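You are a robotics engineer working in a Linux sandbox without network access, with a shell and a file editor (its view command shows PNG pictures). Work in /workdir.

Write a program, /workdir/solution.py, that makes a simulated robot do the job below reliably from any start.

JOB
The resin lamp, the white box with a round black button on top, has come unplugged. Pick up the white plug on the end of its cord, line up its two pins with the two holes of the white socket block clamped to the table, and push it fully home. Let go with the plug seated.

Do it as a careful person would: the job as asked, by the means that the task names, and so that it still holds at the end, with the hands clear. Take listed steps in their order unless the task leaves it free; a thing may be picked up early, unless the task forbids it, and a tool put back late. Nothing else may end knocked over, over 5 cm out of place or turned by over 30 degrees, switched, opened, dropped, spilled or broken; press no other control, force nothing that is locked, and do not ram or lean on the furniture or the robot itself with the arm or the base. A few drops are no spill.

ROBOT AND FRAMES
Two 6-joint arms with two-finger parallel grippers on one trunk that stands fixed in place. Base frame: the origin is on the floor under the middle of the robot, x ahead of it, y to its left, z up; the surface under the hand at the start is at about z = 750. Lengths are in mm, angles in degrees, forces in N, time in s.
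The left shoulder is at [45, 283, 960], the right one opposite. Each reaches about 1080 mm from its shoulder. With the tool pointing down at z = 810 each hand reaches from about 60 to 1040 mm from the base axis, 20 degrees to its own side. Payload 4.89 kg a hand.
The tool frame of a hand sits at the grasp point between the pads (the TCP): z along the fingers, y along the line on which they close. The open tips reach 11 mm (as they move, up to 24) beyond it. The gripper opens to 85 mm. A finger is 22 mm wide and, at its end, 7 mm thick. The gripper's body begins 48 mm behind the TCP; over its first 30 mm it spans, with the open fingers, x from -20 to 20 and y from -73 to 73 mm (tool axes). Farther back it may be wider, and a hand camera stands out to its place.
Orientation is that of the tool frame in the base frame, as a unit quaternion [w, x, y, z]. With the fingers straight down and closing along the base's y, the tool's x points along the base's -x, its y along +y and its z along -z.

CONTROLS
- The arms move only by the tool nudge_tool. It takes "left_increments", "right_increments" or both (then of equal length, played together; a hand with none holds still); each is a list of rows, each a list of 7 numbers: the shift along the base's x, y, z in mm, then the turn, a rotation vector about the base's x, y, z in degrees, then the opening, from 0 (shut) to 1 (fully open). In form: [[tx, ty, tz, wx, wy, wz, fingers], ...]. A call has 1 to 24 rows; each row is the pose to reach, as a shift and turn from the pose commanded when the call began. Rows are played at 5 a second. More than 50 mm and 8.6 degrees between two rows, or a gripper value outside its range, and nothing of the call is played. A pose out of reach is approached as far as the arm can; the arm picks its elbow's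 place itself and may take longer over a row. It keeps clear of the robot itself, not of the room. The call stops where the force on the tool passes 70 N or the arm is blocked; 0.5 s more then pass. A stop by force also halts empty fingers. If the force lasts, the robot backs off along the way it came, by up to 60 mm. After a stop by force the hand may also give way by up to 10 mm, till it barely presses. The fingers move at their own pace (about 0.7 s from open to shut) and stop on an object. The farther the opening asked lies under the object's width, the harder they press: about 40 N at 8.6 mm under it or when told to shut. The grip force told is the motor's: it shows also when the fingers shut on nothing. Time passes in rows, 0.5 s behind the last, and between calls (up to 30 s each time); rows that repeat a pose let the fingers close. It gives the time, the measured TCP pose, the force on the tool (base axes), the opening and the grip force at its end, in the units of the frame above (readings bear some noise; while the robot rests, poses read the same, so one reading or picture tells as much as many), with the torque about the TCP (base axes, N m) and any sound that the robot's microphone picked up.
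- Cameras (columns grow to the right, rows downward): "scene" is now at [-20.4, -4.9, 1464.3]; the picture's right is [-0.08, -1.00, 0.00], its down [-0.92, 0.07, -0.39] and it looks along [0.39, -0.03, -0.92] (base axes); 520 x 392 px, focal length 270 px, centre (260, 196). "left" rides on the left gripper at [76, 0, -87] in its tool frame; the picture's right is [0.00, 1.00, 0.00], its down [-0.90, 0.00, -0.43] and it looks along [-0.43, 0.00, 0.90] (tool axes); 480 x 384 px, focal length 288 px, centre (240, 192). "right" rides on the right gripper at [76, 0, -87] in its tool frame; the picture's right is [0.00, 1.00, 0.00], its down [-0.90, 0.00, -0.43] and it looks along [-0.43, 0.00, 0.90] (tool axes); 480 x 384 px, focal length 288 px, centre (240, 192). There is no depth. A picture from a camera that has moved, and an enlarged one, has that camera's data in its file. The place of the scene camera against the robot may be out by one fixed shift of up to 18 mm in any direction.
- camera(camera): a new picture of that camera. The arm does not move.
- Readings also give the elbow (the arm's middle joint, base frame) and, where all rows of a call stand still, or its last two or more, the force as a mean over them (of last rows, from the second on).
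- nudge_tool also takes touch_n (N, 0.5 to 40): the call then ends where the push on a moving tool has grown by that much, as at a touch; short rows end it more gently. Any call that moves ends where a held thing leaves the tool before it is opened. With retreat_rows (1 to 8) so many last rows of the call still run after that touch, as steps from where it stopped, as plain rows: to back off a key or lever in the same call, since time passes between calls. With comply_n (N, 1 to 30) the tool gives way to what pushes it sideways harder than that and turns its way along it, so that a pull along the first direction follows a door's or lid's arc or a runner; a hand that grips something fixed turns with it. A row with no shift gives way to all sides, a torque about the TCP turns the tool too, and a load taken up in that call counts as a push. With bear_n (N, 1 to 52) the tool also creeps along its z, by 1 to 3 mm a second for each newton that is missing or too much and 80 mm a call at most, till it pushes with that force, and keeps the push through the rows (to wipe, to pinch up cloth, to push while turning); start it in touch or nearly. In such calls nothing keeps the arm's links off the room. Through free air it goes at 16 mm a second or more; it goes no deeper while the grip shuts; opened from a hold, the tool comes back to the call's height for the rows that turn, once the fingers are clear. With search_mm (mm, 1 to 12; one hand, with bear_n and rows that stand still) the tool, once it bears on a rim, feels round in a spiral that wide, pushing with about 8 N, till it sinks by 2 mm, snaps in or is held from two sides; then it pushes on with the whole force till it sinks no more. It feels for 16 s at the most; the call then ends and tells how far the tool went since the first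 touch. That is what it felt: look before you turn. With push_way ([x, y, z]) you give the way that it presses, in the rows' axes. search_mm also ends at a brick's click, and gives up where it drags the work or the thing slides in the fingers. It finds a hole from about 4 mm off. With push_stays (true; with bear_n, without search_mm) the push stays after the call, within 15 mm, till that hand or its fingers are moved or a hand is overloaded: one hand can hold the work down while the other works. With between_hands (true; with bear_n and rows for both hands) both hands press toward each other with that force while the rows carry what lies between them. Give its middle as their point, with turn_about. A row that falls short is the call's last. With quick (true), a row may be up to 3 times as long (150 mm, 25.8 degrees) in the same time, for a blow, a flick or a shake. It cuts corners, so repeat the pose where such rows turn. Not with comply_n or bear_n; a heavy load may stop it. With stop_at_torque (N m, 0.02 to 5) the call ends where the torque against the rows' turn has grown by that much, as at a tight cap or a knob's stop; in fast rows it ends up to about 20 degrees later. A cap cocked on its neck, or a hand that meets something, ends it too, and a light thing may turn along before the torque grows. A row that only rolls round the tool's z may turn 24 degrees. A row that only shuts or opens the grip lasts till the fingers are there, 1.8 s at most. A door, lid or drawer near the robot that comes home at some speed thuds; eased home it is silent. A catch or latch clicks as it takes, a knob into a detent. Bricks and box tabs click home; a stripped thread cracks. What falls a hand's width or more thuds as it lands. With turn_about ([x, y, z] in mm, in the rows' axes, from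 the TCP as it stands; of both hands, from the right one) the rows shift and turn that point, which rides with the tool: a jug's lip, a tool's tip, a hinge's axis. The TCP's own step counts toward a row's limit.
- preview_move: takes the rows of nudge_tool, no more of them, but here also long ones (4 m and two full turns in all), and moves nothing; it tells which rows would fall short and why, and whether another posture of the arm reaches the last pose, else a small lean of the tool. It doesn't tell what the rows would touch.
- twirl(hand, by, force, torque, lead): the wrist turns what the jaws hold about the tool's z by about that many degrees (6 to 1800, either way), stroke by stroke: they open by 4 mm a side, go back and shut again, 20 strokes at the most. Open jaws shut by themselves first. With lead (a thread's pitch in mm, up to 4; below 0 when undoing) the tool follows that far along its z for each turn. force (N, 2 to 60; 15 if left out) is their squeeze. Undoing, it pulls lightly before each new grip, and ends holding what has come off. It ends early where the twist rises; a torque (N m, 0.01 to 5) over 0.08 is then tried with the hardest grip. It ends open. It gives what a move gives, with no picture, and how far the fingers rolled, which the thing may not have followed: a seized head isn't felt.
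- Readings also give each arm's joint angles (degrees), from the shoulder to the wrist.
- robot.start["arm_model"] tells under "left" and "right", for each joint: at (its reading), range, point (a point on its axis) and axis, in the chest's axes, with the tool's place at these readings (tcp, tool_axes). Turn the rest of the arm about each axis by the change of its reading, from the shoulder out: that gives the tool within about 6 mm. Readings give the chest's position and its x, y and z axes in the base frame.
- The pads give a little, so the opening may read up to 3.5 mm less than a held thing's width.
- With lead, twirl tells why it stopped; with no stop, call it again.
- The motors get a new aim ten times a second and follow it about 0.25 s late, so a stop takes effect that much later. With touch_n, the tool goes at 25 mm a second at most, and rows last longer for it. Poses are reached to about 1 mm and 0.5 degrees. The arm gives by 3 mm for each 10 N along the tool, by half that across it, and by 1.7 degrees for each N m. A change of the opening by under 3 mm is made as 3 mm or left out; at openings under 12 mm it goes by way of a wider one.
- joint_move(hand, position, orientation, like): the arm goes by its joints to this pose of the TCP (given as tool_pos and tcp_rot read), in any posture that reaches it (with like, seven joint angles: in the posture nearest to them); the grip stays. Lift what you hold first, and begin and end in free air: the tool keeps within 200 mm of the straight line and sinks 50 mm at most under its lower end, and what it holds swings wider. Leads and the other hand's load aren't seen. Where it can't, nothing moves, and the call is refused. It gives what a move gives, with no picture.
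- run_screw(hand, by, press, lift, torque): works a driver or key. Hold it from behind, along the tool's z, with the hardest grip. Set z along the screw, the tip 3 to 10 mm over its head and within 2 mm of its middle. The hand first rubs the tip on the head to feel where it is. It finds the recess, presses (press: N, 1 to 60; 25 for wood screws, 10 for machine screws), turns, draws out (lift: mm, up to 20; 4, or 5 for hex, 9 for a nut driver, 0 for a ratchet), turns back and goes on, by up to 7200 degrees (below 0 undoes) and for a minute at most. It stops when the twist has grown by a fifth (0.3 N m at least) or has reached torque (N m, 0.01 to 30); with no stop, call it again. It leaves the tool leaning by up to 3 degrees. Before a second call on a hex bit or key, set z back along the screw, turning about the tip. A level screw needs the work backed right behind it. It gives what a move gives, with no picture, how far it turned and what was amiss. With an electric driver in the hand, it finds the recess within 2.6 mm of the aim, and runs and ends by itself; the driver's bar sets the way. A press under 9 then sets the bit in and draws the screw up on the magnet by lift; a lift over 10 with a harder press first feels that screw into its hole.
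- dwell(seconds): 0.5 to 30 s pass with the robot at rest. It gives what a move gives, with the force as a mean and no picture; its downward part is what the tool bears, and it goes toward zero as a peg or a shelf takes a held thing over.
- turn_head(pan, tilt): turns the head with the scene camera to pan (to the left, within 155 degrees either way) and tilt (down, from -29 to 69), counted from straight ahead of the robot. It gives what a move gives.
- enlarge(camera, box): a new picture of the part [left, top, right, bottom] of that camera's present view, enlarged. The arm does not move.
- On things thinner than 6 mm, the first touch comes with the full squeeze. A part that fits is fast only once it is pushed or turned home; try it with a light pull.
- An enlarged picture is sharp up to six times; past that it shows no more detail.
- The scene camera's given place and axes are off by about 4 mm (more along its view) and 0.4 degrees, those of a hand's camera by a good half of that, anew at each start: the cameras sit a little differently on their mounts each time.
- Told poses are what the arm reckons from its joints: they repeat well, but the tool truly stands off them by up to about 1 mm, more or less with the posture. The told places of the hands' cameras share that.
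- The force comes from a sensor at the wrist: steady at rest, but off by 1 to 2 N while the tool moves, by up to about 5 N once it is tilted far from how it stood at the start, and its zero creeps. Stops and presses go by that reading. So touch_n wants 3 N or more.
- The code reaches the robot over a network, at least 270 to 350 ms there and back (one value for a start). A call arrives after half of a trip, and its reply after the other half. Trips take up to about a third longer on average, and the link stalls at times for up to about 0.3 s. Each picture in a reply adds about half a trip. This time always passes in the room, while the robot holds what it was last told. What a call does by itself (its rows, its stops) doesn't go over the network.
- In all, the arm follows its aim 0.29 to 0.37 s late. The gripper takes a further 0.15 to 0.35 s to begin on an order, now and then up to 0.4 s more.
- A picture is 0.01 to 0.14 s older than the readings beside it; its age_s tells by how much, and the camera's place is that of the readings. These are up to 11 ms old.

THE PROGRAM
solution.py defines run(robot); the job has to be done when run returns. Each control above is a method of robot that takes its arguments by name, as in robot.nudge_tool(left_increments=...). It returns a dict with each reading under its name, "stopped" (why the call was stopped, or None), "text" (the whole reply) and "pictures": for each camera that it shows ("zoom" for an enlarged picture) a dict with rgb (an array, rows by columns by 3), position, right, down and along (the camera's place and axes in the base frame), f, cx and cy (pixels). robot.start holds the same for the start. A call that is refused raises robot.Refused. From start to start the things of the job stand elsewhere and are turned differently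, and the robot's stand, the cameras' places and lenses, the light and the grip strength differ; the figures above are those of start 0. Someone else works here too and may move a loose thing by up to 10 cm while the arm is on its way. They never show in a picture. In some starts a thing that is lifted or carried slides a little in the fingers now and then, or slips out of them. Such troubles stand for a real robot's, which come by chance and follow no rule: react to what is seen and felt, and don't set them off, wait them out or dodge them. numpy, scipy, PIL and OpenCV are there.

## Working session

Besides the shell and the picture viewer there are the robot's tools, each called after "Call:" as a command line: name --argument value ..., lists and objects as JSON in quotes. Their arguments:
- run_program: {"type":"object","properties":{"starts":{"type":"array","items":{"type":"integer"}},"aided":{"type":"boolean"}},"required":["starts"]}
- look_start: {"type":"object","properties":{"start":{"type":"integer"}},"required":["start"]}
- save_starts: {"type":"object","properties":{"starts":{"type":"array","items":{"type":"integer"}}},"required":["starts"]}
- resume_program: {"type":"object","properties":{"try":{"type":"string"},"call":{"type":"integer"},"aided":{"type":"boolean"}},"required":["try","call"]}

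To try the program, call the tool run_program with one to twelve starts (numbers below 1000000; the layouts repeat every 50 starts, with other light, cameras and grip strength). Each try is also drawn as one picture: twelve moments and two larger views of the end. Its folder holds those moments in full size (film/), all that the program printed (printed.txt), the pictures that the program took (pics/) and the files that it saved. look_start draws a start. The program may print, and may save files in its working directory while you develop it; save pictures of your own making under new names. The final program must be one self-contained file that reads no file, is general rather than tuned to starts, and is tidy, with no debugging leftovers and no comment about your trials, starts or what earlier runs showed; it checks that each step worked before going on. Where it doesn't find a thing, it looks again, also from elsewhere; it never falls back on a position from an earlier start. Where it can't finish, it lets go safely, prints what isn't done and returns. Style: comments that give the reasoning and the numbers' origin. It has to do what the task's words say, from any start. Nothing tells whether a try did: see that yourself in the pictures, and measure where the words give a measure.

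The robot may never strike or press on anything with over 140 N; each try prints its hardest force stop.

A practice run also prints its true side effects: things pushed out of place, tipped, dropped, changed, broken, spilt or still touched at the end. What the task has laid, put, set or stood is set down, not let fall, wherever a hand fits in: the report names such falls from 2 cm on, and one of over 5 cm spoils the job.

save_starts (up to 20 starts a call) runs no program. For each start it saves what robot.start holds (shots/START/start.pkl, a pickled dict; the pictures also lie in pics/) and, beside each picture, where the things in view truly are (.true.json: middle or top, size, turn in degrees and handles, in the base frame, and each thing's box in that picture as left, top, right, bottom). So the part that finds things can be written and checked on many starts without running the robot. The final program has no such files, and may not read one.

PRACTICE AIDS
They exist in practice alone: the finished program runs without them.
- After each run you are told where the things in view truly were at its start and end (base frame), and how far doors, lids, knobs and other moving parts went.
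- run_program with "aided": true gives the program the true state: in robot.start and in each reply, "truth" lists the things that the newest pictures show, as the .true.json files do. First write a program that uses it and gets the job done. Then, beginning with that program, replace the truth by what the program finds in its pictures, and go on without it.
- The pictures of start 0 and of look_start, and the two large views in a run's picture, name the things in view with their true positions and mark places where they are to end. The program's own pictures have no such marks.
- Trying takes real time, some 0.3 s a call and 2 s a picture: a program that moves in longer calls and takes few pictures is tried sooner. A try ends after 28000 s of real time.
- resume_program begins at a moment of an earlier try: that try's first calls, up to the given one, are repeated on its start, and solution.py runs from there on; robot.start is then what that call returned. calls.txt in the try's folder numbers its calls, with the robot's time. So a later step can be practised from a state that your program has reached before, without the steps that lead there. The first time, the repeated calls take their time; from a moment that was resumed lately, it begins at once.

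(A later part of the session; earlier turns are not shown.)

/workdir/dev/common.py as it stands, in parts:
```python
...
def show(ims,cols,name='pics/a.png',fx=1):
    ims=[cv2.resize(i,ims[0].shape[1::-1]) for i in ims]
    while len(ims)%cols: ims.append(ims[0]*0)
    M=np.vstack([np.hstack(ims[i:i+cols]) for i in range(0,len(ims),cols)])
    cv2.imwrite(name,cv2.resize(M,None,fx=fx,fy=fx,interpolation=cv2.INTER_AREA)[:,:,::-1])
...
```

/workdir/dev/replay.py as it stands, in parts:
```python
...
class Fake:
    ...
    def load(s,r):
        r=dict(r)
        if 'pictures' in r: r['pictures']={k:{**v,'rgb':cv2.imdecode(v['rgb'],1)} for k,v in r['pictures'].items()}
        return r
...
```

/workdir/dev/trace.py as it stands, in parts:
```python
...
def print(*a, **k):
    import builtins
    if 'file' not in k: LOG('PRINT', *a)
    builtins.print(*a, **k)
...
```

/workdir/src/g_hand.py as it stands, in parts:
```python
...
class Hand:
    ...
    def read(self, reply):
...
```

Call:
run_program --starts '[40,41,42,43,44,45,46,47,48,49]'

```text
start 40: the program ran to its end; ended at 169 s after 105 calls; force stops 0; side effects: none; picture: runs/027_start40/film.png
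truly, at the start (base frame, mm): resin lamp plug middle [341.0, -10.0, 771.0], turned 21.0 degrees; socket middle [255.0, 60.0, 782.0], turned 90.0 degrees; clay roller crank middle [584.0, 193.0, 874.0], turned to 0.0 degrees (shut 0.0, open 360.0); back roller middle [556.0, 145.0, 855.0], turned to 0.0 degrees (shut 0.0, open 360.0); resin lamp button middle [390.0, -140.0, 843.0], slid to -0.0 (shut 0.0, open 2.0); sponge middle [565.0, -35.0, 766.0]; rinsing cup middle [625.0, -272.0, 788.0], turned 90.0 degrees; resin lamp middle [355.0, -190.0, 795.0], turned 90.0 degrees; resin lamp cord middle [386.0, -72.0, 779.0]; resin lamp drawer middle [392.0, -190.0, 774.0], slid to 0.0 (shut 0.0, open 100.0); resin pot lid middle [478.0, -309.0, 779.0], turned 90.0 degrees; resin pot middle [478.0, -309.0, 765.0], turned 90.0 degrees; pink polymer clay slab middle [690.0, -30.0, 754.0], turned 96.0 degrees; green paint pot lid middle [501.0, -369.0, 779.0], turned 90.0 degrees; yellow clay ball middle [584.0, -350.0, 763.0]; green paint pot middle [501.0, -369.0, 765.0], turned 90.0 degrees
truly, at the end (base frame, mm): resin lamp plug middle [341.0, -10.0, 771.0], turned 21.0 degrees; socket middle [255.0, 60.0, 782.0], turned 90.0 degrees; paint brush middle [326.0, -585.0, 837.0], turned 90.0 degrees; resin lamp cord middle [386.0, -72.0, 779.0]; resin lamp button middle [390.0, -140.0, 843.0], slid to -0.0 (shut 0.0, open 2.0); paint brush middle [284.0, -600.0, 838.0], turned 91.0 degrees; paint brush middle [291.0, -556.0, 837.0], turned 90.0 degrees; ball modelling tool middle [487.0, -684.0, 825.0], turned 116.0 degrees; resin lamp middle [355.0, -190.0, 795.0], turned 90.0 degrees; glass tool jar middle [490.0, -689.0, 809.0], turned 111.0 degrees; brush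 cup middle [300.0, -580.0, 795.0], turned 90.0 degrees; yellow paint pot lid middle [485.0, -550.0, 779.0], turned 90.0 degrees; yellow paint pot middle [485.0, -550.0, 765.0], turned 90.0 degrees; red paint pot lid middle [512.0, -492.0, 779.0], turned 90.0 degrees; resin lamp drawer middle [392.0, -190.0, 774.0], slid to 0.0 (shut 0.0, open 100.0); banding wheel plate middle [335.0, -415.0, 800.0], turned to -0.0 degrees (shut 0.0, open 360.0)
truly, parts that move: clay roller crank turns from 0 (shut) to 360 (open) degrees: 0 at the start, 0 to 0 on the way, 0 at the end; back roller turns from 0 (shut) to 360 (open) degrees: 0 at the start, 0 to 0 on the way, 0 at the end; resin lamp button slides from 0 (shut) to 2 (open) mm: -0 at the start, -0 to -0 on the way, -0 at the end; resin lamp drawer slides from 0 (shut) to 100 (open) mm: 0 at the start, 0 to 0 on the way, 0 at the end; banding wheel plate turns from 0 (shut) to 360 (open) degrees: -0 at the start, -0 to -0 on the way, -0 at the end
The plug is not home in the socket: the socket was not found.

start 41: the program ran to its end; ended at 127 s after 72 calls; force stops 0; side effects: none; picture: runs/027_start41/film.png
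truly, at the start (base frame, mm): resin lamp plug middle [397.0, 84.0, 771.0], turned -86.0 degrees; socket middle [305.0, 10.0, 782.0], turned 90.0 degrees; clay roller crank middle [634.0, 143.0, 874.0], turned to 0.0 degrees (shut 0.0, open 360.0); back roller middle [606.0, 95.0, 855.0], turned to 0.0 degrees (shut 0.0, open 360.0); rinsing cup middle [675.0, -322.0, 788.0], turned 90.0 degrees; resin lamp button middle [440.0, -190.0, 843.0], slid to -0.0 (shut 0.0, open 2.0); resin pot lid middle [528.0, -359.0, 779.0], turned 90.0 degrees; sponge middle [615.0, -85.0, 766.0]; yellow clay ball middle [634.0, -400.0, 763.0]; resin pot middle [528.0, -359.0, 765.0], turned 90.0 degrees; green paint pot lid middle [551.0, -419.0, 779.0], turned 90.0 degrees; clay disc middle [739.0, -371.0, 754.0], turned 90.0 degrees; resin lamp middle [405.0, -240.0, 795.0], turned 90.0 degrees; pink polymer clay slab middle [740.0, -80.0, 754.0], turned 96.0 degrees; green paint pot middle [551.0, -419.0, 765.0], turned 90.0 degrees; clay disc middle [740.0, -441.0, 754.0], turned 90.0 degrees
truly, at the end (base frame, mm): resin lamp plug middle [305.0, 10.0, 796.0], turned 90.0 degrees; socket middle [305.0, 10.0, 782.0], turned 90.0 degrees; resin lamp cord middle [395.0, -51.0, 804.0]; paint brush middle [376.0, -635.0, 837.0], turned 90.0 degrees; paint brush middle [341.0, -606.0, 837.0], turned 90.0 degrees; paint brush middle [334.0, -650.0, 838.0], turned 91.0 degrees; resin lamp button middle [440.0, -190.0, 843.0], slid to -0.0 (shut 0.0, open 2.0); brush cup middle [350.0, -630.0, 795.0], turned 90.0 degrees; resin lamp middle [405.0, -240.0, 795.0], turned 90.0 degrees; banding wheel plate middle [385.0, -465.0, 800.0], turned to -0.0 degrees (shut 0.0, open 360.0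); ball modelling tool middle [537.0, -734.0, 825.0], turned 116.0 degrees; cone modelling tool middle [547.0, -727.0, 826.0], turned 129.0 degrees; yellow paint pot lid middle [535.0, -600.0, 779.0], turned 90.0 degrees; resin lamp drawer middle [442.0, -240.0, 774.0], slid to 0.0 (shut 0.0, open 100.0); glass tool jar middle [540.0, -739.0, 809.0], turned 111.0 degrees; blue paint pot lid middle [522.0, -488.0, 779.0], turned 90.0 degrees
truly, parts that move: clay roller crank turns from 0 (shut) to 360 (open) degrees: 0 at the start, 0 to 0 on the way, 0 at the end; back roller turns from 0 (shut) to 360 (open) degrees: 0 at the start, 0 to 0 on the way, 0 at the end; resin lamp button slides from 0 (shut) to 2 (open) mm: -0 at the start, -0 to -0 on the way, -0 at the end; banding wheel plate turns from 0 (shut) to 360 (open) degrees: -0 at the start, -0 to -0 on the way, -0 at the end; resin lamp drawer slides from 0 (shut) to 100 (open) mm: 0 at the start, 0 to 0 on the way, 0 at the end
The plug is home.

start 42: the program ran to its end; ended at 352 s after 183 calls; force stops 0; side effects: none; picture: runs/027_start42/film.png
truly, at the start (base frame, mm): resin lamp plug middle [276.0, -36.0, 771.0], turned -133.0 degrees; socket middle [305.0, 110.0, 782.0], turned 90.0 degrees; clay roller crank middle [634.0, 243.0, 874.0], turned to 0.0 degrees (shut 0.0, open 360.0); back roller middle [606.0, 195.0, 855.0], turned to 0.0 degrees (shut 0.0, open 360.0); resin lamp button middle [440.0, -90.0, 843.0], slid to -0.0 (shut 0.0, open 2.0); resin lamp middle [405.0, -140.0, 795.0], turned 90.0 degrees; resin pot lid middle [528.0, -259.0, 779.0], turned 90.0 degrees; resin lamp drawer middle [442.0, -140.0, 774.0], slid to 0.0 (shut 0.0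, open 100.0); resin pot middle [528.0, -259.0, 765.0], turned 90.0 degrees; rinsing cup middle [675.0, -222.0, 788.0], turned 90.0 degrees; green paint pot lid middle [551.0, -319.0, 779.0], turned 90.0 degrees; green paint pot middle [551.0, -319.0, 765.0], turned 90.0 degrees; yellow clay ball middle [634.0, -300.0, 763.0]; sponge middle [615.0, 15.0, 766.0]; blue paint pot lid middle [522.0, -388.0, 779.0], turned 90.0 degrees; banding wheel plate middle [385.0, -365.0, 800.0], turned to -0.0 degrees (shut 0.0, open 360.0)
truly, at the end (base frame, mm): resin lamp plug middle [305.0, 110.0, 796.0], turned 90.0 degrees; socket middle [305.0, 110.0, 782.0], turned 90.0 degrees; resin lamp cord middle [392.0, 67.0, 779.0]; paint brush middle [376.0, -535.0, 837.0], turned 90.0 degrees; paint brush middle [334.0, -550.0, 838.0], turned 91.0 degrees; paint brush middle [341.0, -506.0, 837.0], turned 90.0 degrees; ball modelling tool middle [537.0, -634.0, 825.0], turned 116.0 degrees; cone modelling tool middle [547.0, -627.0, 826.0], turned 129.0 degrees; brush cup middle [350.0, -530.0, 795.0], turned 90.0 degrees; resin lamp middle [405.0, -140.0, 795.0], turned 90.0 degrees; glass tool jar middle [540.0, -639.0, 809.0], turned 111.0 degrees; back roller middle [606.0, 195.0, 855.0], turned to 0.0 degrees (shut 0.0, open 360.0); yellow paint pot lid middle [535.0, -500.0, 779.0], turned 90.0 degrees; short white cord middle [417.0, -705.0, 751.0]; small paint pot lid middle [454.0, -729.0, 760.0], turned 90.0 degrees; white cord middle [405.0, -717.0, 751.0]
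truly, parts that move: clay roller crank turns from 0 (shut) to 360 (open) degrees: 0 at the start, 0 to 0 on the way, 0 at the end; back roller turns from 0 (shut) to 360 (open) degrees: 0 at the start, 0 to 0 on the way, 0 at the end; resin lamp button slides from 0 (shut) to 2 (open) mm: -0 at the start, -0 to -0 on the way, -0 at the end; resin lamp drawer slides from 0 (shut) to 100 (open) mm: 0 at the start, 0 to 0 on the way, 0 at the end; banding wheel plate turns from 0 (shut) to 360 (open) degrees: -0 at the start, -0 to -0 on the way, -0 at the end
Starting over: the plug slipped out of the fingers.
Starting over: the plug slipped out of the fingers.
Starting over: the plug slipped out of the fingers.
The plug is home.

start 43: the program ran to its end; ended at 148 s after 73 calls; force stops 0; side effects: none; picture: runs/027_start43/film.png
truly, at the start (base frame, mm): resin lamp plug middle [519.0, -199.0, 771.0], turned -137.0 degrees; socket middle [255.0, 10.0, 782.0], turned 90.0 degrees; clay roller crank middle [584.0, 143.0, 874.0], turned to 0.0 degrees (shut 0.0, open 360.0); back roller middle [556.0, 95.0, 855.0], turned to 0.0 degrees (shut 0.0, open 360.0); green paint pot lid middle [501.0, -419.0, 779.0], turned 90.0 degrees; resin pot lid middle [478.0, -359.0, 779.0], turned 90.0 degrees; yellow clay ball middle [584.0, -400.0, 763.0]; green paint pot middle [501.0, -419.0, 765.0], turned 90.0 degrees; rinsing cup middle [625.0, -322.0, 788.0], turned 90.0 degrees; blue paint pot lid middle [472.0, -488.0, 779.0], turned 90.0 degrees; red paint pot lid middle [512.0, -542.0, 779.0], turned 90.0 degrees; blue paint pot middle [472.0, -488.0, 765.0], turned 90.0 degrees; red paint pot middle [512.0, -542.0, 765.0], turned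 90.0 degrees; clay disc middle [689.0, -371.0, 754.0], turned 90.0 degrees; clay disc middle [690.0, -441.0, 754.0], turned 90.0 degrees; banding wheel plate middle [335.0, -465.0, 800.0], turned to -0.0 degrees (shut 0.0, open 360.0)
truly, at the end (base frame, mm): resin lamp plug middle [255.0, 10.0, 796.0], turned 90.0 degrees; socket middle [255.0, 10.0, 782.0], turned 90.0 degrees; resin lamp cord middle [321.0, -65.0, 806.0]; paint brush middle [326.0, -635.0, 837.0], turned 90.0 degrees; paint brush middle [291.0, -606.0, 837.0], turned 90.0 degrees; paint brush middle [284.0, -650.0, 838.0], turned 91.0 degrees; resin lamp button middle [390.0, -190.0, 843.0], slid to -0.0 (shut 0.0, open 2.0); cone modelling tool middle [497.0, -727.0, 826.0], turned 129.0 degrees; ball modelling tool middle [487.0, -734.0, 825.0], turned 116.0 degrees; yellow paint pot lid middle [485.0, -600.0, 779.0], turned 90.0 degrees; brush cup middle [300.0, -630.0, 795.0], turned 90.0 degrees; resin lamp middle [355.0, -240.0, 795.0], turned 90.0 degrees; banding wheel plate middle [335.0, -465.0, 800.0], turned to -0.0 degrees (shut 0.0, open 360.0); red paint pot lid middle [512.0, -542.0, 779.0], turned 90.0 degrees; glass tool jar middle [490.0, -739.0, 809.0], turned 111.0 degrees; yellow paint pot middle [485.0, -600.0, 765.0], turned 90.0 degrees
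truly, parts that move: clay roller crank turns from 0 (shut) to 360 (open) degrees: 0 at the start, 0 to 0 on the way, 0 at the end; back roller turns from 0 (shut) to 360 (open) degrees: 0 at the start, 0 to 0 on the way, 0 at the end; banding wheel plate turns from 0 (shut) to 360 (open) degrees: -0 at the start, -0 to -0 on the way, -0 at the end; resin lamp button slides from 0 (shut) to 2 (open) mm: -0 at the start, -0 to -0 on the way, -0 at the end; resin lamp drawer slides from 0 (shut) to 100 (open) mm: 0 at the start, 0 to 0 on the way, 0 at the end
The plug is home.

start 44: the program ran to its end; ended at 138 s after 71 calls; force stops 0; side effects: none; picture: runs/027_start44/film.png
truly, at the start (base frame, mm): resin lamp plug middle [407.0, 216.0, 771.0], turned 39.0 degrees; socket middle [305.0, 110.0, 782.0], turned 90.0 degrees; resin lamp button middle [440.0, -90.0, 843.0], slid to -0.0 (shut 0.0, open 2.0); sponge middle [615.0, 15.0, 766.0]; back roller middle [606.0, 195.0, 855.0], turned to 0.0 degrees (shut 0.0, open 360.0); resin lamp cord middle [437.0, 73.0, 770.0]; resin lamp middle [405.0, -140.0, 795.0], turned 90.0 degrees; clay roller crank middle [634.0, 243.0, 874.0], turned to 0.0 degrees (shut 0.0, open 360.0); resin lamp drawer middle [442.0, -140.0, 774.0], slid to 0.0 (shut 0.0, open 100.0); pink polymer clay slab middle [740.0, 20.0, 754.0], turned 96.0 degrees; rinsing cup middle [675.0, -222.0, 788.0], turned 90.0 degrees; resin pot lid middle [528.0, -259.0, 779.0], turned 90.0 degrees; resin pot middle [528.0, -259.0, 765.0], turned 90.0 degrees; green paint pot lid middle [551.0, -319.0, 779.0], turned 90.0 degrees; yellow clay ball middle [634.0, -300.0, 763.0]; green paint pot middle [551.0, -319.0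, 765.0], turned 90.0 degrees
truly, at the end (base frame, mm): resin lamp plug middle [305.0, 110.0, 796.0], turned 90.0 degrees; socket middle [305.0, 110.0, 782.0], turned 90.0 degrees; resin lamp cord middle [404.0, 61.0, 781.0]; paint brush middle [376.0, -535.0, 837.0], turned 90.0 degrees; paint brush middle [334.0, -550.0, 838.0], turned 91.0 degrees; paint brush middle [341.0, -506.0, 837.0], turned 90.0 degrees; ball modelling tool middle [537.0, -634.0, 825.0], turned 116.0 degrees; cone modelling tool middle [547.0, -627.0, 826.0], turned 129.0 degrees; brush cup middle [350.0, -530.0, 795.0], turned 90.0 degrees; resin lamp middle [405.0, -140.0, 795.0], turned 90.0 degrees; glass tool jar middle [540.0, -639.0, 809.0], turned 111.0 degrees; back roller middle [606.0, 195.0, 855.0], turned to 0.0 degrees (shut 0.0, open 360.0); resin lamp drawer middle [442.0, -140.0, 774.0], slid to 0.0 (shut 0.0, open 100.0); yellow paint pot lid middle [535.0, -500.0, 779.0], turned 90.0 degrees; short white cord middle [417.0, -705.0, 751.0]; small paint pot lid middle [454.0, -729.0, 760.0], turned 90.0 degrees
truly, parts that move: resin lamp button slides from 0 (shut) to 2 (open) mm: -0 at the start, -0 to -0 on the way, -0 at the end; back roller turns from 0 (shut) to 360 (open) degrees: 0 at the start, 0 to 0 on the way, 0 at the end; clay roller crank turns from 0 (shut) to 360 (open) degrees: 0 at the start, 0 to 0 on the way, 0 at the end; resin lamp drawer slides from 0 (shut) to 100 (open) mm: 0 at the start, 0 to 0 on the way, 0 at the end; banding wheel plate turns from 0 (shut) to 360 (open) degrees: -0 at the start, -0 to -0 on the way, -0 at the end
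The plug is home.

start 45: the program ran to its end; ended at 127 s after 73 calls; force stops 0; side effects: none; picture: runs/027_start45/film.png
truly, at the start (base frame, mm): resin lamp plug middle [394.0, -29.0, 771.0], turned -155.0 degrees; socket middle [305.0, 10.0, 782.0], turned 90.0 degrees; sponge middle [615.0, -85.0, 766.0]; back roller middle [606.0, 95.0, 855.0], turned to 0.0 degrees (shut 0.0, open 360.0); clay roller crank middle [634.0, 143.0, 874.0], turned to 0.0 degrees (shut 0.0, open 360.0); rinsing cup middle [675.0, -322.0, 788.0], turned 90.0 degrees; pink polymer clay slab middle [740.0, -80.0, 754.0], turned 96.0 degrees; resin lamp drawer middle [442.0, -240.0, 774.0], slid to 0.0 (shut 0.0, open 100.0); resin lamp middle [405.0, -240.0, 795.0], turned 90.0 degrees; resin pot lid middle [528.0, -359.0, 779.0], turned 90.0 degrees; resin pot middle [528.0, -359.0, 765.0], turned 90.0 degrees; yellow clay ball middle [634.0, -400.0, 763.0]; green paint pot lid middle [551.0, -419.0, 779.0], turned 90.0 degrees; clay disc middle [739.0, -371.0, 754.0], turned 90.0 degrees; green paint pot middle [551.0, -419.0, 765.0], turned 90.0 degrees; resin lamp cord middle [355.0, -50.0, 762.0]
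truly, at the end (base frame, mm): resin lamp plug middle [305.0, 10.0, 796.0], turned 90.0 degrees; socket middle [305.0, 10.0, 782.0], turned 90.0 degrees; resin lamp cord middle [350.0, -54.0, 770.0]; paint brush middle [376.0, -635.0, 837.0], turned 90.0 degrees; paint brush middle [341.0, -606.0, 837.0], turned 90.0 degrees; paint brush middle [334.0, -650.0, 838.0], turned 91.0 degrees; resin lamp button middle [440.0, -190.0, 843.0], slid to -0.0 (shut 0.0, open 2.0); brush cup middle [350.0, -630.0, 795.0], turned 90.0 degrees; resin lamp middle [405.0, -240.0, 795.0], turned 90.0 degrees; banding wheel plate middle [385.0, -465.0, 800.0], turned to -0.0 degrees (shut 0.0, open 360.0); ball modelling tool middle [537.0, -734.0, 825.0], turned 116.0 degrees; cone modelling tool middle [547.0, -727.0, 826.0], turned 129.0 degrees; yellow paint pot lid middle [535.0, -600.0, 779.0], turned 90.0 degrees; glass tool jar middle [540.0, -739.0, 809.0], turned 111.0 degrees; blue paint pot lid middle [522.0, -488.0, 779.0], turned 90.0 degrees; resin lamp drawer middle [442.0, -240.0, 774.0], slid to 0.0 (shut 0.0, open 100.0)
truly, parts that move: back roller turns from 0 (shut) to 360 (open) degrees: 0 at the start, 0 to 0 on the way, 0 at the end; clay roller crank turns from 0 (shut) to 360 (open) degrees: 0 at the start, 0 to 0 on the way, 0 at the end; resin lamp drawer slides from 0 (shut) to 100 (open) mm: 0 at the start, 0 to 0 on the way, 0 at the end; banding wheel plate turns from 0 (shut) to 360 (open) degrees: -0 at the start, -0 to -0 on the way, -0 at the end; resin lamp button slides from 0 (shut) to 2 (open) mm: -0 at the start, -0 to -0 on the way, -0 at the end
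The plug is home.

start 46: the program ran to its end; ended at 148 s after 81 calls; force stops 0; side effects: none; picture: runs/027_start46/film.png
truly, at the start (base frame, mm): resin lamp plug middle [553.0, -169.0, 771.0], turned 144.0 degrees; socket middle [305.0, 60.0, 782.0], turned 90.0 degrees; clay roller crank middle [634.0, 193.0, 874.0], turned to 0.0 degrees (shut 0.0, open 360.0); back roller middle [606.0, 145.0, 855.0], turned to 0.0 degrees (shut 0.0, open 360.0); green paint pot lid middle [551.0, -369.0, 779.0], turned 90.0 degrees; resin pot lid middle [528.0, -309.0, 779.0], turned 90.0 degrees; rinsing cup middle [675.0, -272.0, 788.0], turned 90.0 degrees; yellow clay ball middle [634.0, -350.0, 763.0]; green paint pot middle [551.0, -369.0, 765.0], turned 90.0 degrees; blue paint pot lid middle [522.0, -438.0, 779.0], turned 90.0 degrees; blue paint pot middle [522.0, -438.0, 765.0], turned 90.0 degrees; red paint pot lid middle [562.0, -492.0, 779.0], turned 90.0 degrees; resin lamp button middle [440.0, -140.0, 843.0], slid to -0.0 (shut 0.0, open 2.0); clay disc middle [740.0, -320.0, 754.0], turned 90.0 degrees; red paint pot middle [562.0, -492.0, 765.0], turned 90.0 degrees; clay disc middle [740.0, -390.0, 754.0], turned 90.0 degrees
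truly, at the end (base frame, mm): resin lamp plug middle [305.0, 60.0, 796.0], turned -90.0 degrees; socket middle [305.0, 60.0, 782.0], turned 90.0 degrees; resin lamp cord middle [317.0, -3.0, 786.0]; paint brush middle [376.0, -584.0, 837.0], turned 90.0 degrees; paint brush middle [334.0, -599.0, 838.0], turned 91.0 degrees; paint brush middle [341.0, -556.0, 837.0], turned 90.0 degrees; resin lamp button middle [442.0, -141.0, 843.0], slid to -0.0 (shut 0.0, open 2.0); brush cup middle [350.0, -580.0, 795.0], turned 90.0 degrees; ball modelling tool middle [538.0, -684.0, 825.0], turned 116.0 degrees; resin lamp middle [406.0, -190.0, 795.0], turned 89.0 degrees; glass tool jar middle [540.0, -689.0, 809.0], turned 111.0 degrees; yellow paint pot lid middle [535.0, -550.0, 779.0], turned 90.0 degrees; banding wheel plate middle [385.0, -415.0, 800.0], turned to -0.0 degrees (shut 0.0, open 360.0); resin lamp drawer middle [444.0, -191.0, 774.0], slid to 0.0 (shut 0.0, open 100.0); yellow paint pot middle [535.0, -550.0, 765.0], turned 90.0 degrees; red paint pot lid middle [562.0, -492.0, 779.0], turned 90.0 degrees
truly, parts that move: clay roller crank turns from 0 (shut) to 360 (open) degrees: 0 at the start, 0 to 0 on the way, 0 at the end; back roller turns from 0 (shut) to 360 (open) degrees: 0 at the start, 0 to 0 on the way, 0 at the end; resin lamp button slides from 0 (shut) to 2 (open) mm: -0 at the start, -0 to -0 on the way, -0 at the end; banding wheel plate turns from 0 (shut) to 360 (open) degrees: -0 at the start, -0 to -0 on the way, -0 at the end; resin lamp drawer slides from 0 (shut) to 100 (open) mm: 0 at the start, 0 to 0 on the way, 0 at the end
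The plug is home.

start 47: the program ran to its end; ended at 135 s after 72 calls; force stops 0; side effects: none; picture: runs/027_start47/film.png
truly, at the start (base frame, mm): resin lamp plug middle [494.0, 63.0, 771.0], turned -137.0 degrees; socket middle [305.0, 110.0, 782.0], turned 90.0 degrees; rinsing cup middle [675.0, -222.0, 788.0], turned 90.0 degrees; clay roller crank middle [634.0, 243.0, 874.0], turned to 0.0 degrees (shut 0.0, open 360.0); resin lamp button middle [440.0, -90.0, 843.0], slid to -0.0 (shut 0.0, open 2.0); resin pot lid middle [528.0, -259.0, 779.0], turned 90.0 degrees; resin pot middle [528.0, -259.0, 765.0], turned 90.0 degrees; yellow clay ball middle [634.0, -300.0, 763.0]; sponge middle [615.0, 15.0, 766.0]; green paint pot lid middle [551.0, -319.0, 779.0], turned 90.0 degrees; back roller middle [606.0, 195.0, 855.0], turned to 0.0 degrees (shut 0.0, open 360.0); resin lamp drawer middle [442.0, -140.0, 774.0], slid to 0.0 (shut 0.0, open 100.0); clay disc middle [739.0, -271.0, 754.0], turned 90.0 degrees; resin lamp middle [405.0, -140.0, 795.0], turned 90.0 degrees; green paint pot middle [551.0, -319.0, 765.0], turned 90.0 degrees; pink polymer clay slab middle [740.0, 20.0, 754.0], turned 96.0 degrees
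truly, at the end (base frame, mm): resin lamp plug middle [305.0, 110.0, 796.0], turned 90.0 degrees; socket middle [305.0, 110.0, 782.0], turned 90.0 degrees; resin lamp cord middle [358.0, 51.0, 796.0]; paint brush middle [376.0, -535.0, 837.0], turned 90.0 degrees; paint brush middle [334.0, -550.0, 838.0], turned 91.0 degrees; paint brush middle [341.0, -506.0, 837.0], turned 90.0 degrees; resin lamp button middle [440.0, -90.0, 843.0], slid to -0.0 (shut 0.0, open 2.0); ball modelling tool middle [537.0, -634.0, 825.0], turned 116.0 degrees; cone modelling tool middle [547.0, -627.0, 826.0], turned 129.0 degrees; brush cup middle [350.0, -530.0, 795.0], turned 90.0 degrees; glass tool jar middle [540.0, -639.0, 809.0], turned 111.0 degrees; resin lamp middle [405.0, -140.0, 795.0], turned 90.0 degrees; back roller middle [606.0, 195.0, 855.0], turned to 0.0 degrees (shut 0.0, open 360.0); yellow paint pot lid middle [535.0, -500.0, 779.0], turned 90.0 degrees; short white cord middle [417.0, -705.0, 751.0]; small paint pot lid middle [454.0, -729.0, 760.0], turned 90.0 degrees
truly, parts that move: clay roller crank turns from 0 (shut) to 360 (open) degrees: 0 at the start, 0 to 0 on the way, 0 at the end; resin lamp button slides from 0 (shut) to 2 (open) mm: -0 at the start, -0 to -0 on the way, -0 at the end; back roller turns from 0 (shut) to 360 (open) degrees: 0 at the start, 0 to 0 on the way, 0 at the end; resin lamp drawer slides from 0 (shut) to 100 (open) mm: 0 at the start, 0 to 0 on the way, 0 at the end; banding wheel plate turns from 0 (shut) to 360 (open) degrees: -0 at the start, -0 to -0 on the way, -0 at the end
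The plug is home.

start 48: the program ran to its end; ended at 145 s after 81 calls; force stops 0; side effects: none; picture: runs/027_start48/film.png
truly, at the start (base frame, mm): resin lamp plug middle [468.0, 31.0, 771.0], turned -162.0 degrees; socket middle [305.0, 60.0, 782.0], turned 90.0 degrees; resin lamp button middle [440.0, -140.0, 843.0], slid to -0.0 (shut 0.0, open 2.0); clay roller crank middle [634.0, 193.0, 874.0], turned to 0.0 degrees (shut 0.0, open 360.0); resin pot lid middle [528.0, -309.0, 779.0], turned 90.0 degrees; back roller middle [606.0, 145.0, 855.0], turned to 0.0 degrees (shut 0.0, open 360.0); resin lamp middle [405.0, -190.0, 795.0], turned 90.0 degrees; rinsing cup middle [675.0, -272.0, 788.0], turned 90.0 degrees; resin lamp drawer middle [442.0, -190.0, 774.0], slid to 0.0 (shut 0.0, open 100.0); resin pot middle [528.0, -309.0, 765.0], turned 90.0 degrees; green paint pot lid middle [551.0, -369.0, 779.0], turned 90.0 degrees; yellow clay ball middle [634.0, -350.0, 763.0]; green paint pot middle [551.0, -369.0, 765.0], turned 90.0 degrees; sponge middle [615.0, -35.0, 766.0]; blue paint pot lid middle [522.0, -438.0, 779.0], turned 90.0 degrees; clay disc middle [739.0, -321.0, 754.0], turned 90.0 degrees
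truly, at the end (base frame, mm): resin lamp plug middle [305.0, 60.0, 796.0], turned 90.0 degrees; socket middle [305.0, 60.0, 782.0], turned 90.0 degrees; resin lamp cord middle [361.0, 2.0, 793.0]; paint brush middle [376.0, -585.0, 837.0], turned 90.0 degrees; paint brush middle [334.0, -600.0, 838.0], turned 91.0 degrees; paint brush middle [341.0, -556.0, 837.0], turned 90.0 degrees; resin lamp button middle [440.0, -140.0, 843.0], slid to -0.0 (shut 0.0, open 2.0); brush cup middle [350.0, -580.0, 795.0], turned 90.0 degrees; ball modelling tool middle [537.0, -684.0, 825.0], turned 116.0 degrees; resin lamp middle [405.0, -190.0, 795.0], turned 90.0 degrees; glass tool jar middle [540.0, -689.0, 809.0], turned 111.0 degrees; back roller middle [606.0, 145.0, 855.0], turned to 0.0 degrees (shut 0.0, open 360.0); yellow paint pot lid middle [535.0, -550.0, 779.0], turned 90.0 degrees; banding wheel plate middle [385.0, -415.0, 800.0], turned to -0.0 degrees (shut 0.0, open 360.0); yellow paint pot middle [535.0, -550.0, 765.0], turned 90.0 degrees; resin lamp drawer middle [442.0, -190.0, 774.0], slid to 0.0 (shut 0.0, open 100.0)
truly, parts that move: resin lamp button slides from 0 (shut) to 2 (open) mm: -0 at the start, -0 to -0 on the way, -0 at the end; clay roller crank turns from 0 (shut) to 360 (open) degrees: 0 at the start, 0 to 0 on the way, 0 at the end; back roller turns from 0 (shut) to 360 (open) degrees: 0 at the start, 0 to 0 on the way, 0 at the end; resin lamp drawer slides from 0 (shut) to 100 (open) mm: 0 at the start, 0 to 0 on the way, 0 at the end; banding wheel plate turns from 0 (shut) to 360 (open) degrees: -0 at the start, -0 to -0 on the way, -0 at the end
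The plug is home.

start 49: the program ran to its end; ended at 141 s after 73 calls; force stops 0; side effects: none; picture: runs/027_start49/film.png
truly, at the start (base frame, mm): resin lamp plug middle [580.0, -89.0, 771.0], turned -102.0 degrees; socket middle [355.0, 110.0, 782.0], turned 90.0 degrees; clay roller crank middle [684.0, 243.0, 874.0], turned to 0.0 degrees (shut 0.0, open 360.0); back roller middle [656.0, 195.0, 855.0], turned to 0.0 degrees (shut 0.0, open 360.0); resin pot lid middle [578.0, -259.0, 779.0], turned 90.0 degrees; rinsing cup middle [725.0, -222.0, 788.0], turned 90.0 degrees; green paint pot lid middle [601.0, -319.0, 779.0], turned 90.0 degrees; yellow clay ball middle [684.0, -300.0, 763.0]; green paint pot middle [601.0, -319.0, 765.0], turned 90.0 degrees; resin lamp middle [455.0, -140.0, 795.0], turned 90.0 degrees; resin lamp drawer middle [492.0, -140.0, 774.0], slid to -0.0 (shut 0.0, open 100.0); blue paint pot lid middle [572.0, -388.0, 779.0], turned 90.0 degrees; blue paint pot middle [572.0, -388.0, 765.0], turned 90.0 degrees; clay disc middle [789.0, -271.0, 754.0], turned 90.0 degrees; banding wheel plate middle [435.0, -365.0, 800.0], turned to -0.0 degrees (shut 0.0, open 360.0); red paint pot lid middle [612.0, -442.0, 779.0], turned 90.0 degrees
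truly, at the end (base frame, mm): resin lamp plug middle [355.0, 110.0, 796.0], turned 90.0 degrees; socket middle [355.0, 110.0, 782.0], turned 90.0 degrees; resin lamp cord middle [417.0, 53.0, 776.0]; paint brush middle [384.0, -550.0, 838.0], turned 91.0 degrees; paint brush middle [426.0, -535.0, 837.0], turned 90.0 degrees; paint brush middle [391.0, -506.0, 837.0], turned 90.0 degrees; resin lamp button middle [490.0, -90.0, 843.0], slid to -0.0 (shut 0.0, open 2.0); brush cup middle [400.0, -530.0, 795.0], turned 90.0 degrees; resin lamp middle [455.0, -140.0, 795.0], turned 90.0 degrees; ball modelling tool middle [587.0, -634.0, 825.0], turned 116.0 degrees; glass tool jar middle [590.0, -639.0, 809.0], turned 111.0 degrees; magenta clay pendant middle [381.0, -705.0, 755.0], turned 108.0 degrees; toothpick middle [345.0, -685.0, 751.0], turned 88.0 degrees; resin lamp drawer middle [492.0, -140.0, 774.0], slid to 0.0 (shut 0.0, open 100.0); back roller middle [656.0, 195.0, 855.0], turned to 0.0 degrees (shut 0.0, open 360.0); short white cord middle [467.0, -705.0, 751.0]
truly, parts that move: clay roller crank turns from 0 (shut) to 360 (open) degrees: 0 at the start, 0 to 0 on the way, 0 at the end; back roller turns from 0 (shut) to 360 (open) degrees: 0 at the start, 0 to 0 on the way, 0 at the end; resin lamp drawer slides from 0 (shut) to 100 (open) mm: -0 at the start, -0 to -0 on the way, 0 at the end; banding wheel plate turns from 0 (shut) to 360 (open) degrees: -0 at the start, -0 to -0 on the way, -0 at the end; resin lamp button slides from 0 (shut) to 2 (open) mm: -0 at the start, -0 to -0 on the way, -0 at the end
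The plug is home.
```

```bash
cd /workdir && cp solution.py solution_final_026.py && md5sum solution.py
```

```text
75f357ac0e60bce4f7cd90bd1e1716f4  solution.py
```

```bash
cd /workdir && ls runs/027_start40/pics/*.png | xargs -n1 basename | tr '\n' ' '; echo; cat dev/pics.py; cat dev/common.py; cat dev/replay.py; cat dev/trace.py
```

```text
000_left.png 000_right.png 000_scene.png 002_scene.png 003_zoom.png 005_left.png 006_zoom.png 009_left.png 011_zoom.png 013_left.png 014_zoom.png 017_left.png 018_zoom.png 019_zoom.png 021_zoom.png 026_scene.png 027_zoom.png 029_left.png 030_zoom.png 033_left.png 034_zoom.png 037_left.png 038_zoom.png 040_left.png 042_zoom.png 043_zoom.png 044_zoom.png 049_scene.png 050_zoom.png 052_left.png 053_zoom.png 056_left.png 057_zoom.png 060_left.png 061_zoom.png 063_left.png 065_zoom.png 066_zoom.png 067_zoom.png 070_left.png 071_zoom.png 073_left.png 075_zoom.png 077_left.png 078_zoom.png 081_left.png 082_zoom.png 086_scene.png 087_zoom.png 089_left.png 090_zoom.png 093_left.png 094_zoom.png 097_left.png 098_zoom.png 100_left.png 101_zoom.png 102_zoom.png 103_zoom.png 109_scene.png 110_zoom.png 112_left.png 113_zoom.png 116_left.png 117_zoom.png 119_left.png 120_zoom.png 123_left.png 124_zoom.png 125_zoom.png 126_zoom.png 
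"""python dev/pics.py folder call call ...: montage of the pictures of those calls (from replies.pkl)"""
import pickle,sys,cv2,numpy as np
L=pickle.load(open('runs/'+sys.argv[1]+'/replies.pkl','rb')); ims=[]
if len(sys.argv)==2: print([(i,n[0],k.get('camera','')[:1]) for i,(n,k,r) in enumerate(L) if r.get('pictures')][:80]); sys.exit()
for a in sys.argv[2:]:
    i,_,c=a.partition(':'); P=L[int(i)][2]['pictures']; im=cv2.imdecode(P[c or list(P)[0]]['rgb'],1)[:,:,::-1]
    im=cv2.resize(im,(420,336),interpolation=cv2.INTER_AREA); cv2.putText(im,a,(4,16),0,.6,(0,255,255),2); ims.append(im)
while len(ims)%3: ims.append(ims[0]*0)
cv2.imwrite('pics/a.png',np.vstack([np.hstack(ims[i:i+3]) for i in range(0,len(ims),3)]))
import pickle,json,time,glob,sys
exec(''.join(open(f).read() for f in sorted(glob.glob('src/*.py'))))
np.set_printoptions(precision=2,suppress=True,linewidth=170)
def draw_plug(v,pose,fx=1,outl=None):
    im=cv2.resize(v.rgb,None,fx=fx,fy=fx,interpolation=cv2.INTER_CUBIC)
    for o in (outl or plug_outlines)(v,pose):
        for q in v.project(pose(o.points)): cv2.circle(im,tuple(int(a) for a in np.round(((q+.5)*fx-.5)*16)),20,(255,0,0),-1,cv2.LINE_AA,4)
    if outl is None:
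      for q in v.project(pose(np.concatenate(PINS)[::6])): cv2.circle(im,tuple(int(a) for a in np.round(q*fx)),2,(0,255,0),-1)
    return im
def show(ims,cols,name='pics/a.png',fx=1):
    ims=[cv2.resize(i,ims[0].shape[1::-1]) for i in ims]
    while len(ims)%cols: ims.append(ims[0]*0)
    M=np.vstack([np.hstack(ims[i:i+cols]) for i in range(0,len(ims),cols)])
    cv2.imwrite(name,cv2.resize(M,None,fx=fx,fy=fx,interpolation=cv2.INTER_AREA)[:,:,::-1])
def survey(s):
    L=pickle.load(open(f'runs/007_start{s}/log.pkl','rb'))
    T={t['name']:t for t in L[0]['truth']}; m=np.zeros(6)
    zz=[View(r['pictures']['zoom'],m) for r in L[1:] if 'zoom' in r['pictures']]
    full=[View(r['pictures']['left'],m) for r in L[1:] if 'left' in r['pictures']]
    for v in full: v.hide(v.told@Pose(np.array([76,0,-85.5]),np.array([[0,1,0],[-.903,0,-.43],[-.43,0,.903]]).T).inverse(),finger_boxes(85))
    S=np.array(T['socket']['centre'])+[0,0,11]
    P,sup=fit(socket_outlines,Pose(S,np.eye(3)),zz[5:],[5,4,2.5,1.5,.8,.8],[5,5,1.5,.01,.01,5],[1.5]*3+[.2]*3)
    return L,T,zz,full,P
def unpack(d):
    p,R=d['told']; v=View(dict(rgb=cv2.imdecode(d['png'],1),position=p,right=R[:,0],down=R[:,1],along=R[:,2],f=d['f'],cx=d['centre'][0]+.5,cy=d['centre'][1]+.5),d['mount'])
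    v.unhidden=cv2.imdecode(d['unhidden'],0); return v
def frozen(k):
    d=pickle.load(open(f'surv/{k}.pkl','rb')); return Pose(*d['socket']),Pose(*d['plug']),d['cord'],[unpack(v) for v in d['views']],[unpack(v) for v in d['sviews']]
class Arm(Hand):
    def __init__(s): s.shoulder=np.array([45.,283,960])
    def can_reach(s,t): return True
"""Replays a recorded try through the current source until the calls differ; keeps the objects in G."""
exec(open('dev/common.py').read())
class End(BaseException): pass
class Fake:
    class Refused(Exception): pass
    def __init__(s,folder,stop=10**6):
        s.L=pickle.load(open(folder+'/replies.pkl','rb')); s.i=0; s.stop=stop; s.start=s.load(s.L[0][2])
    def load(s,r):
        r=dict(r)
        if 'pictures' in r: r['pictures']={k:{**v,'rgb':cv2.imdecode(v['rgb'],1)} for k,v in r['pictures'].items()}
        return r
    def __getattr__(s,name):
        def call(**kw):
            s.i+=1
            if s.i>=len(s.L) or s.i>s.stop or s.L[s.i][0]!=name: raise End()
            return s.load(s.L[s.i][2])
        return call
def surveyed(folder):
    """(job, plug, wide views) after the first survey"""
    j=Job(Fake(folder)); j.park_observer(); j.find_socket(); plug,views=j.find_plug(); return j,plug,views
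def room_picture(room,S,pose):
    H=np.zeros((151,151)); c=((room.tops-room.corner)[:,:2]/2).round().astype(int); H[c[:,0],c[:,1]]=room.tops[:,2]
    h=cv2.applyColorMap(np.clip((H-750)/150*255,0,255).astype(np.uint8),cv2.COLORMAP_JET)[:,:,::-1].copy(); h[H==0]=0
    h=cv2.resize(h,None,fx=3,fy=3,interpolation=cv2.INTER_NEAREST)
    for P in (pose(PLUG_POINTS),S(box_points(*SOCKET_BOXES[1],8)),S(box_points((30,-335,0),(170,-165,0.1),200))):
        c=((P-room.corner)[:,:2]/2*3).round().astype(np.int32)[:,::-1].copy(); cv2.polylines(h,[cv2.convexHull(c)],True,(255,255,255))
    return h


# ================= DEV TRACE (not part of the final program)
import pickle, time
np.set_printoptions(precision=1, suppress=True, linewidth=200)
_log = open('trace.txt', 'w'); _replies = []; _state = {'clock': 0, 'truth': None}
def LOG(*a): print('%6.1f' % _state['clock'], *a, file=_log, flush=True)
def PZ(p): return f"{p.p} hd{heading(p.R[:,0]):.1f} z{(p.R[:2,2]*57.3)}"
class _Robot:
    def __init__(s, r): s.r = r; s.start = r.start; s.Refused = r.Refused; _replies.append(('start', {}, s.strip(r.start)))
    def strip(s, r):
        r = dict(r)
        if 'pictures' in r: r['pictures'] = {k: {**v, 'rgb': cv2.imencode('.png', v['rgb'])[1]} for k, v in r['pictures'].items()}
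        return r
    def __getattr__(s, name):
        def call(**kw):
            r = getattr(s.r, name)(**kw); _replies.append((name, kw, s.strip(r))); _state['clock'] = r.get('clock', _state['clock'])
            if name == 'nudge_tool':
                h = 'left' if 'left_increments' in kw else 'right'
                extra = [l for l in r['text'].split('\n') if not l.startswith(('left_', 'right_', 'chest', 'head', 'clock', 'stopped', 'left joints', 'right joints', 'stops so far'))]
                o = {k: v for k, v in kw.items() if 'incr' not in k}
                if o or r['stopped'] or extra or r[h + '_gripper_force'] > 5:
                    LOG(f'  #{len(_replies)-1}', h[0], len(kw[h + '_increments']), o, r[h + '_tool_pos'], 'F', r[h + '_ft_force'], 'T', r[h + '_wrist_torque'], 'w', r[h + '_gripper_width'], r[h + '_gripper_force'], (r['stopped'] or '')[:90], extra or '')
            return r
        return call
def _wrap(cls, name, after):
    f = getattr(cls, name) if cls else globals()[name]
    def g(*a, **k):
        r = f(*a, **k); after(r, *a); return r
    g.__name__ = name
    setattr(cls, name, g) if cls else globals().__setitem__(name, g)
_wrap(Job, 'measure_socket', lambda r, j, g: LOG('socket', r, j.socket and PZ(j.socket), 'mount', j.hand.view.mount.round(2)))
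_wrap(None, 'find_plug', lambda r, v, g, z: LOG('find_plug', g, PZ(r[0]), round(r[1], 2)))
_wrap(None, 'find_body', lambda r, v, c: LOG('look', r[0].p.round(), round(r[1], 2)) if len(v) == 1 else None)
_wrap(Planner, 'plan', lambda p, s, f: LOG('plan caught', s.caught, len(s.cord) * 6, 'bulge', round(s.bulge), 'w', p.grasp.width, p.grasp.opening, 'cost', p.grasp.cost, round(s.handling_cost(p), 1), 'tips', p.grasp.tool(tip_reach(p.grasp.width) * Z), 'pick', s.hand.angles(p.pick), 'place', s.hand.angles(p.goal @ p.grasp.tool), 'cord', round(heading(-p.goal.R[:, 1])), p.seat))
def _grip(r, j, g):
    r = _state['support']; d = g.tool @ j.held; P = j.hand.pose @ j.held
    LOG('grip', round(r, 2), 'slid', d.p, turn_vector(d.R), 'tips', j.socket.inverse()(P(PIN_MIDDLE)), 'tilt', P.R[:2, 2] * 57.3, 'hd', round(heading(P.R[:, 0]), 1), 'side' if j.watching else '')
_wrap(None, 'find_held_plug', lambda r, *a: _state.update(support=r[1]))
_wrap(Job, 'check_grip', _grip)
_wrap(Hand, 'can_reach', lambda r, h, t: None if r else LOG('  PRINT out of reach', t.p, h.angles(t)))
_wrap(Job, 'seen_gap', lambda r, *a: LOG('seen_gap', round(r, 2)))
_wrap(Hand, 'move', lambda r, h, t, *a: None if r else LOG('  move fell short', h.side, np.array(h.pose.gap(t))))
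_fit = fit
def fit(o, pose, views, reaches, *a):
    r = _fit(o, pose, views, reaches, *a)
    if len(views) == 1 and o in (plug_outlines, socket_outlines) and len(reaches) > 3: LOG('  fit', o.__name__, round(r[1], 2), r[0].p - pose.p, views[0].mount if o is socket_outlines else '')
    return r
_run = run
def print(*a, **k):
    import builtins
    if 'file' not in k: LOG('PRINT', *a)
    builtins.print(*a, **k)
def run(robot):
    try: _run(_Robot(robot))
    finally:
        LOG('cpu', round(time.process_time())); pickle.dump(_replies, open('replies.pkl', 'wb'))
```

View /workdir/runs/027_start40/film.png

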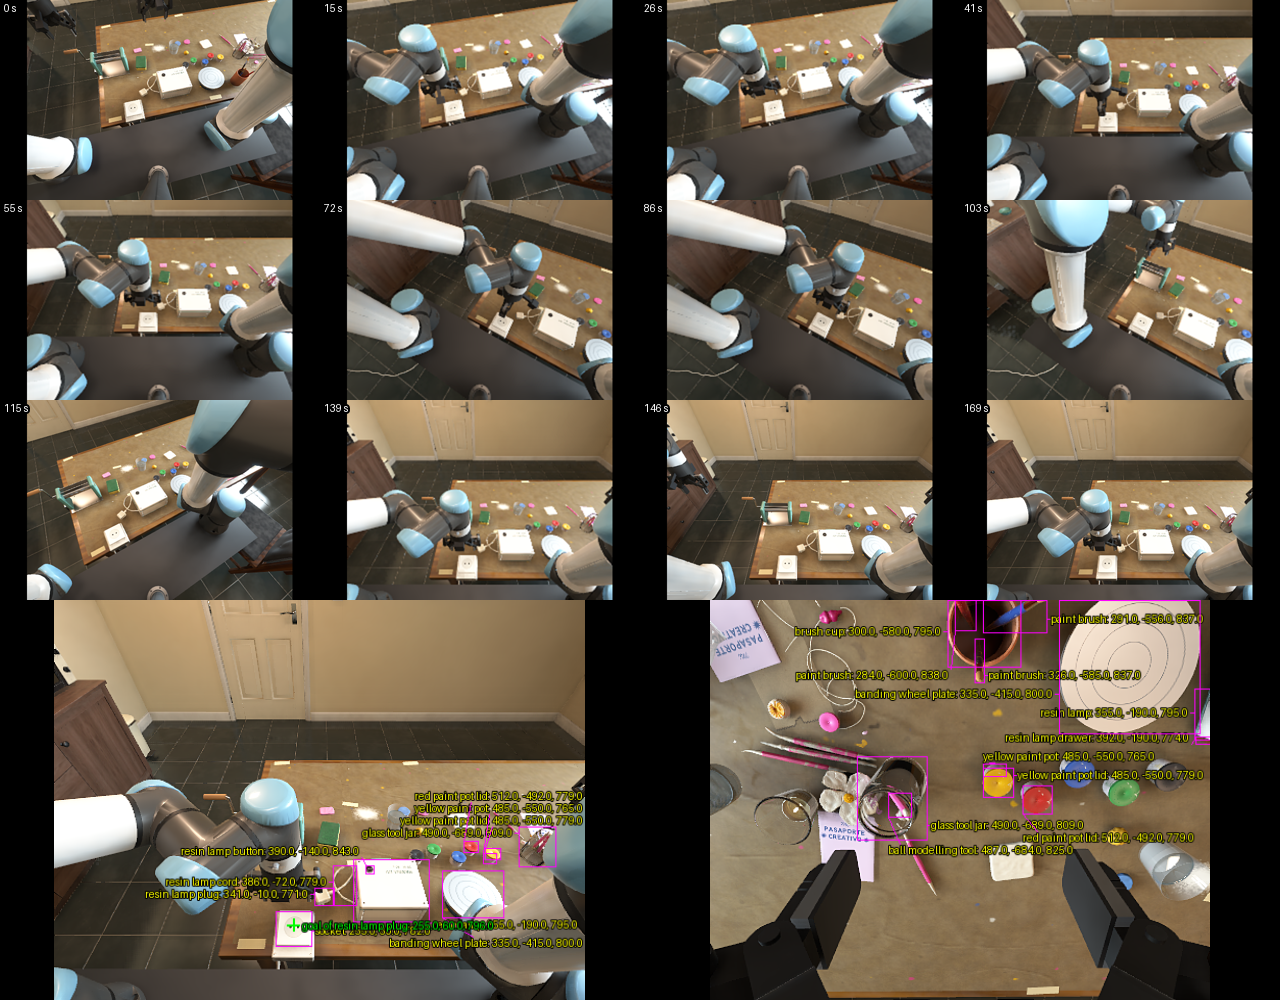

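```bash
cd /workdir && cat runs/027_start40/pics/006_zoom.json; cat > dev/t_40.py <<'E'
exec(open('dev/common.py').read())
def pic(path):
    d=json.load(open(path+'.json')); d['rgb']=cv2.imread(path+'.png')[:,:,::-1].copy(); return d
F='runs/027_start40/pics/'
print(json.load(open(F+'006_zoom.json')).keys())
show([pic(F+n)['rgb'] for n in ('006_zoom','011_zoom','014_zoom','018_zoom','005_left','003_zoom')],3)
E
python dev/t_40.py
```

```text
{"position": [259.4, -10.5, 1040.4], "right": [-1.0, 0.0082, -0.0039], "down": [0.0058, 0.9034, 0.4288], "along": [0.0071, 0.4288, -0.9034], "f": 816.8, "cx": 241.4, "cy": 314.1, "age_s": 0.025}dict_keys(['position', 'right', 'down', 'along', 'f', 'cx', 'cy', 'age_s'])
```

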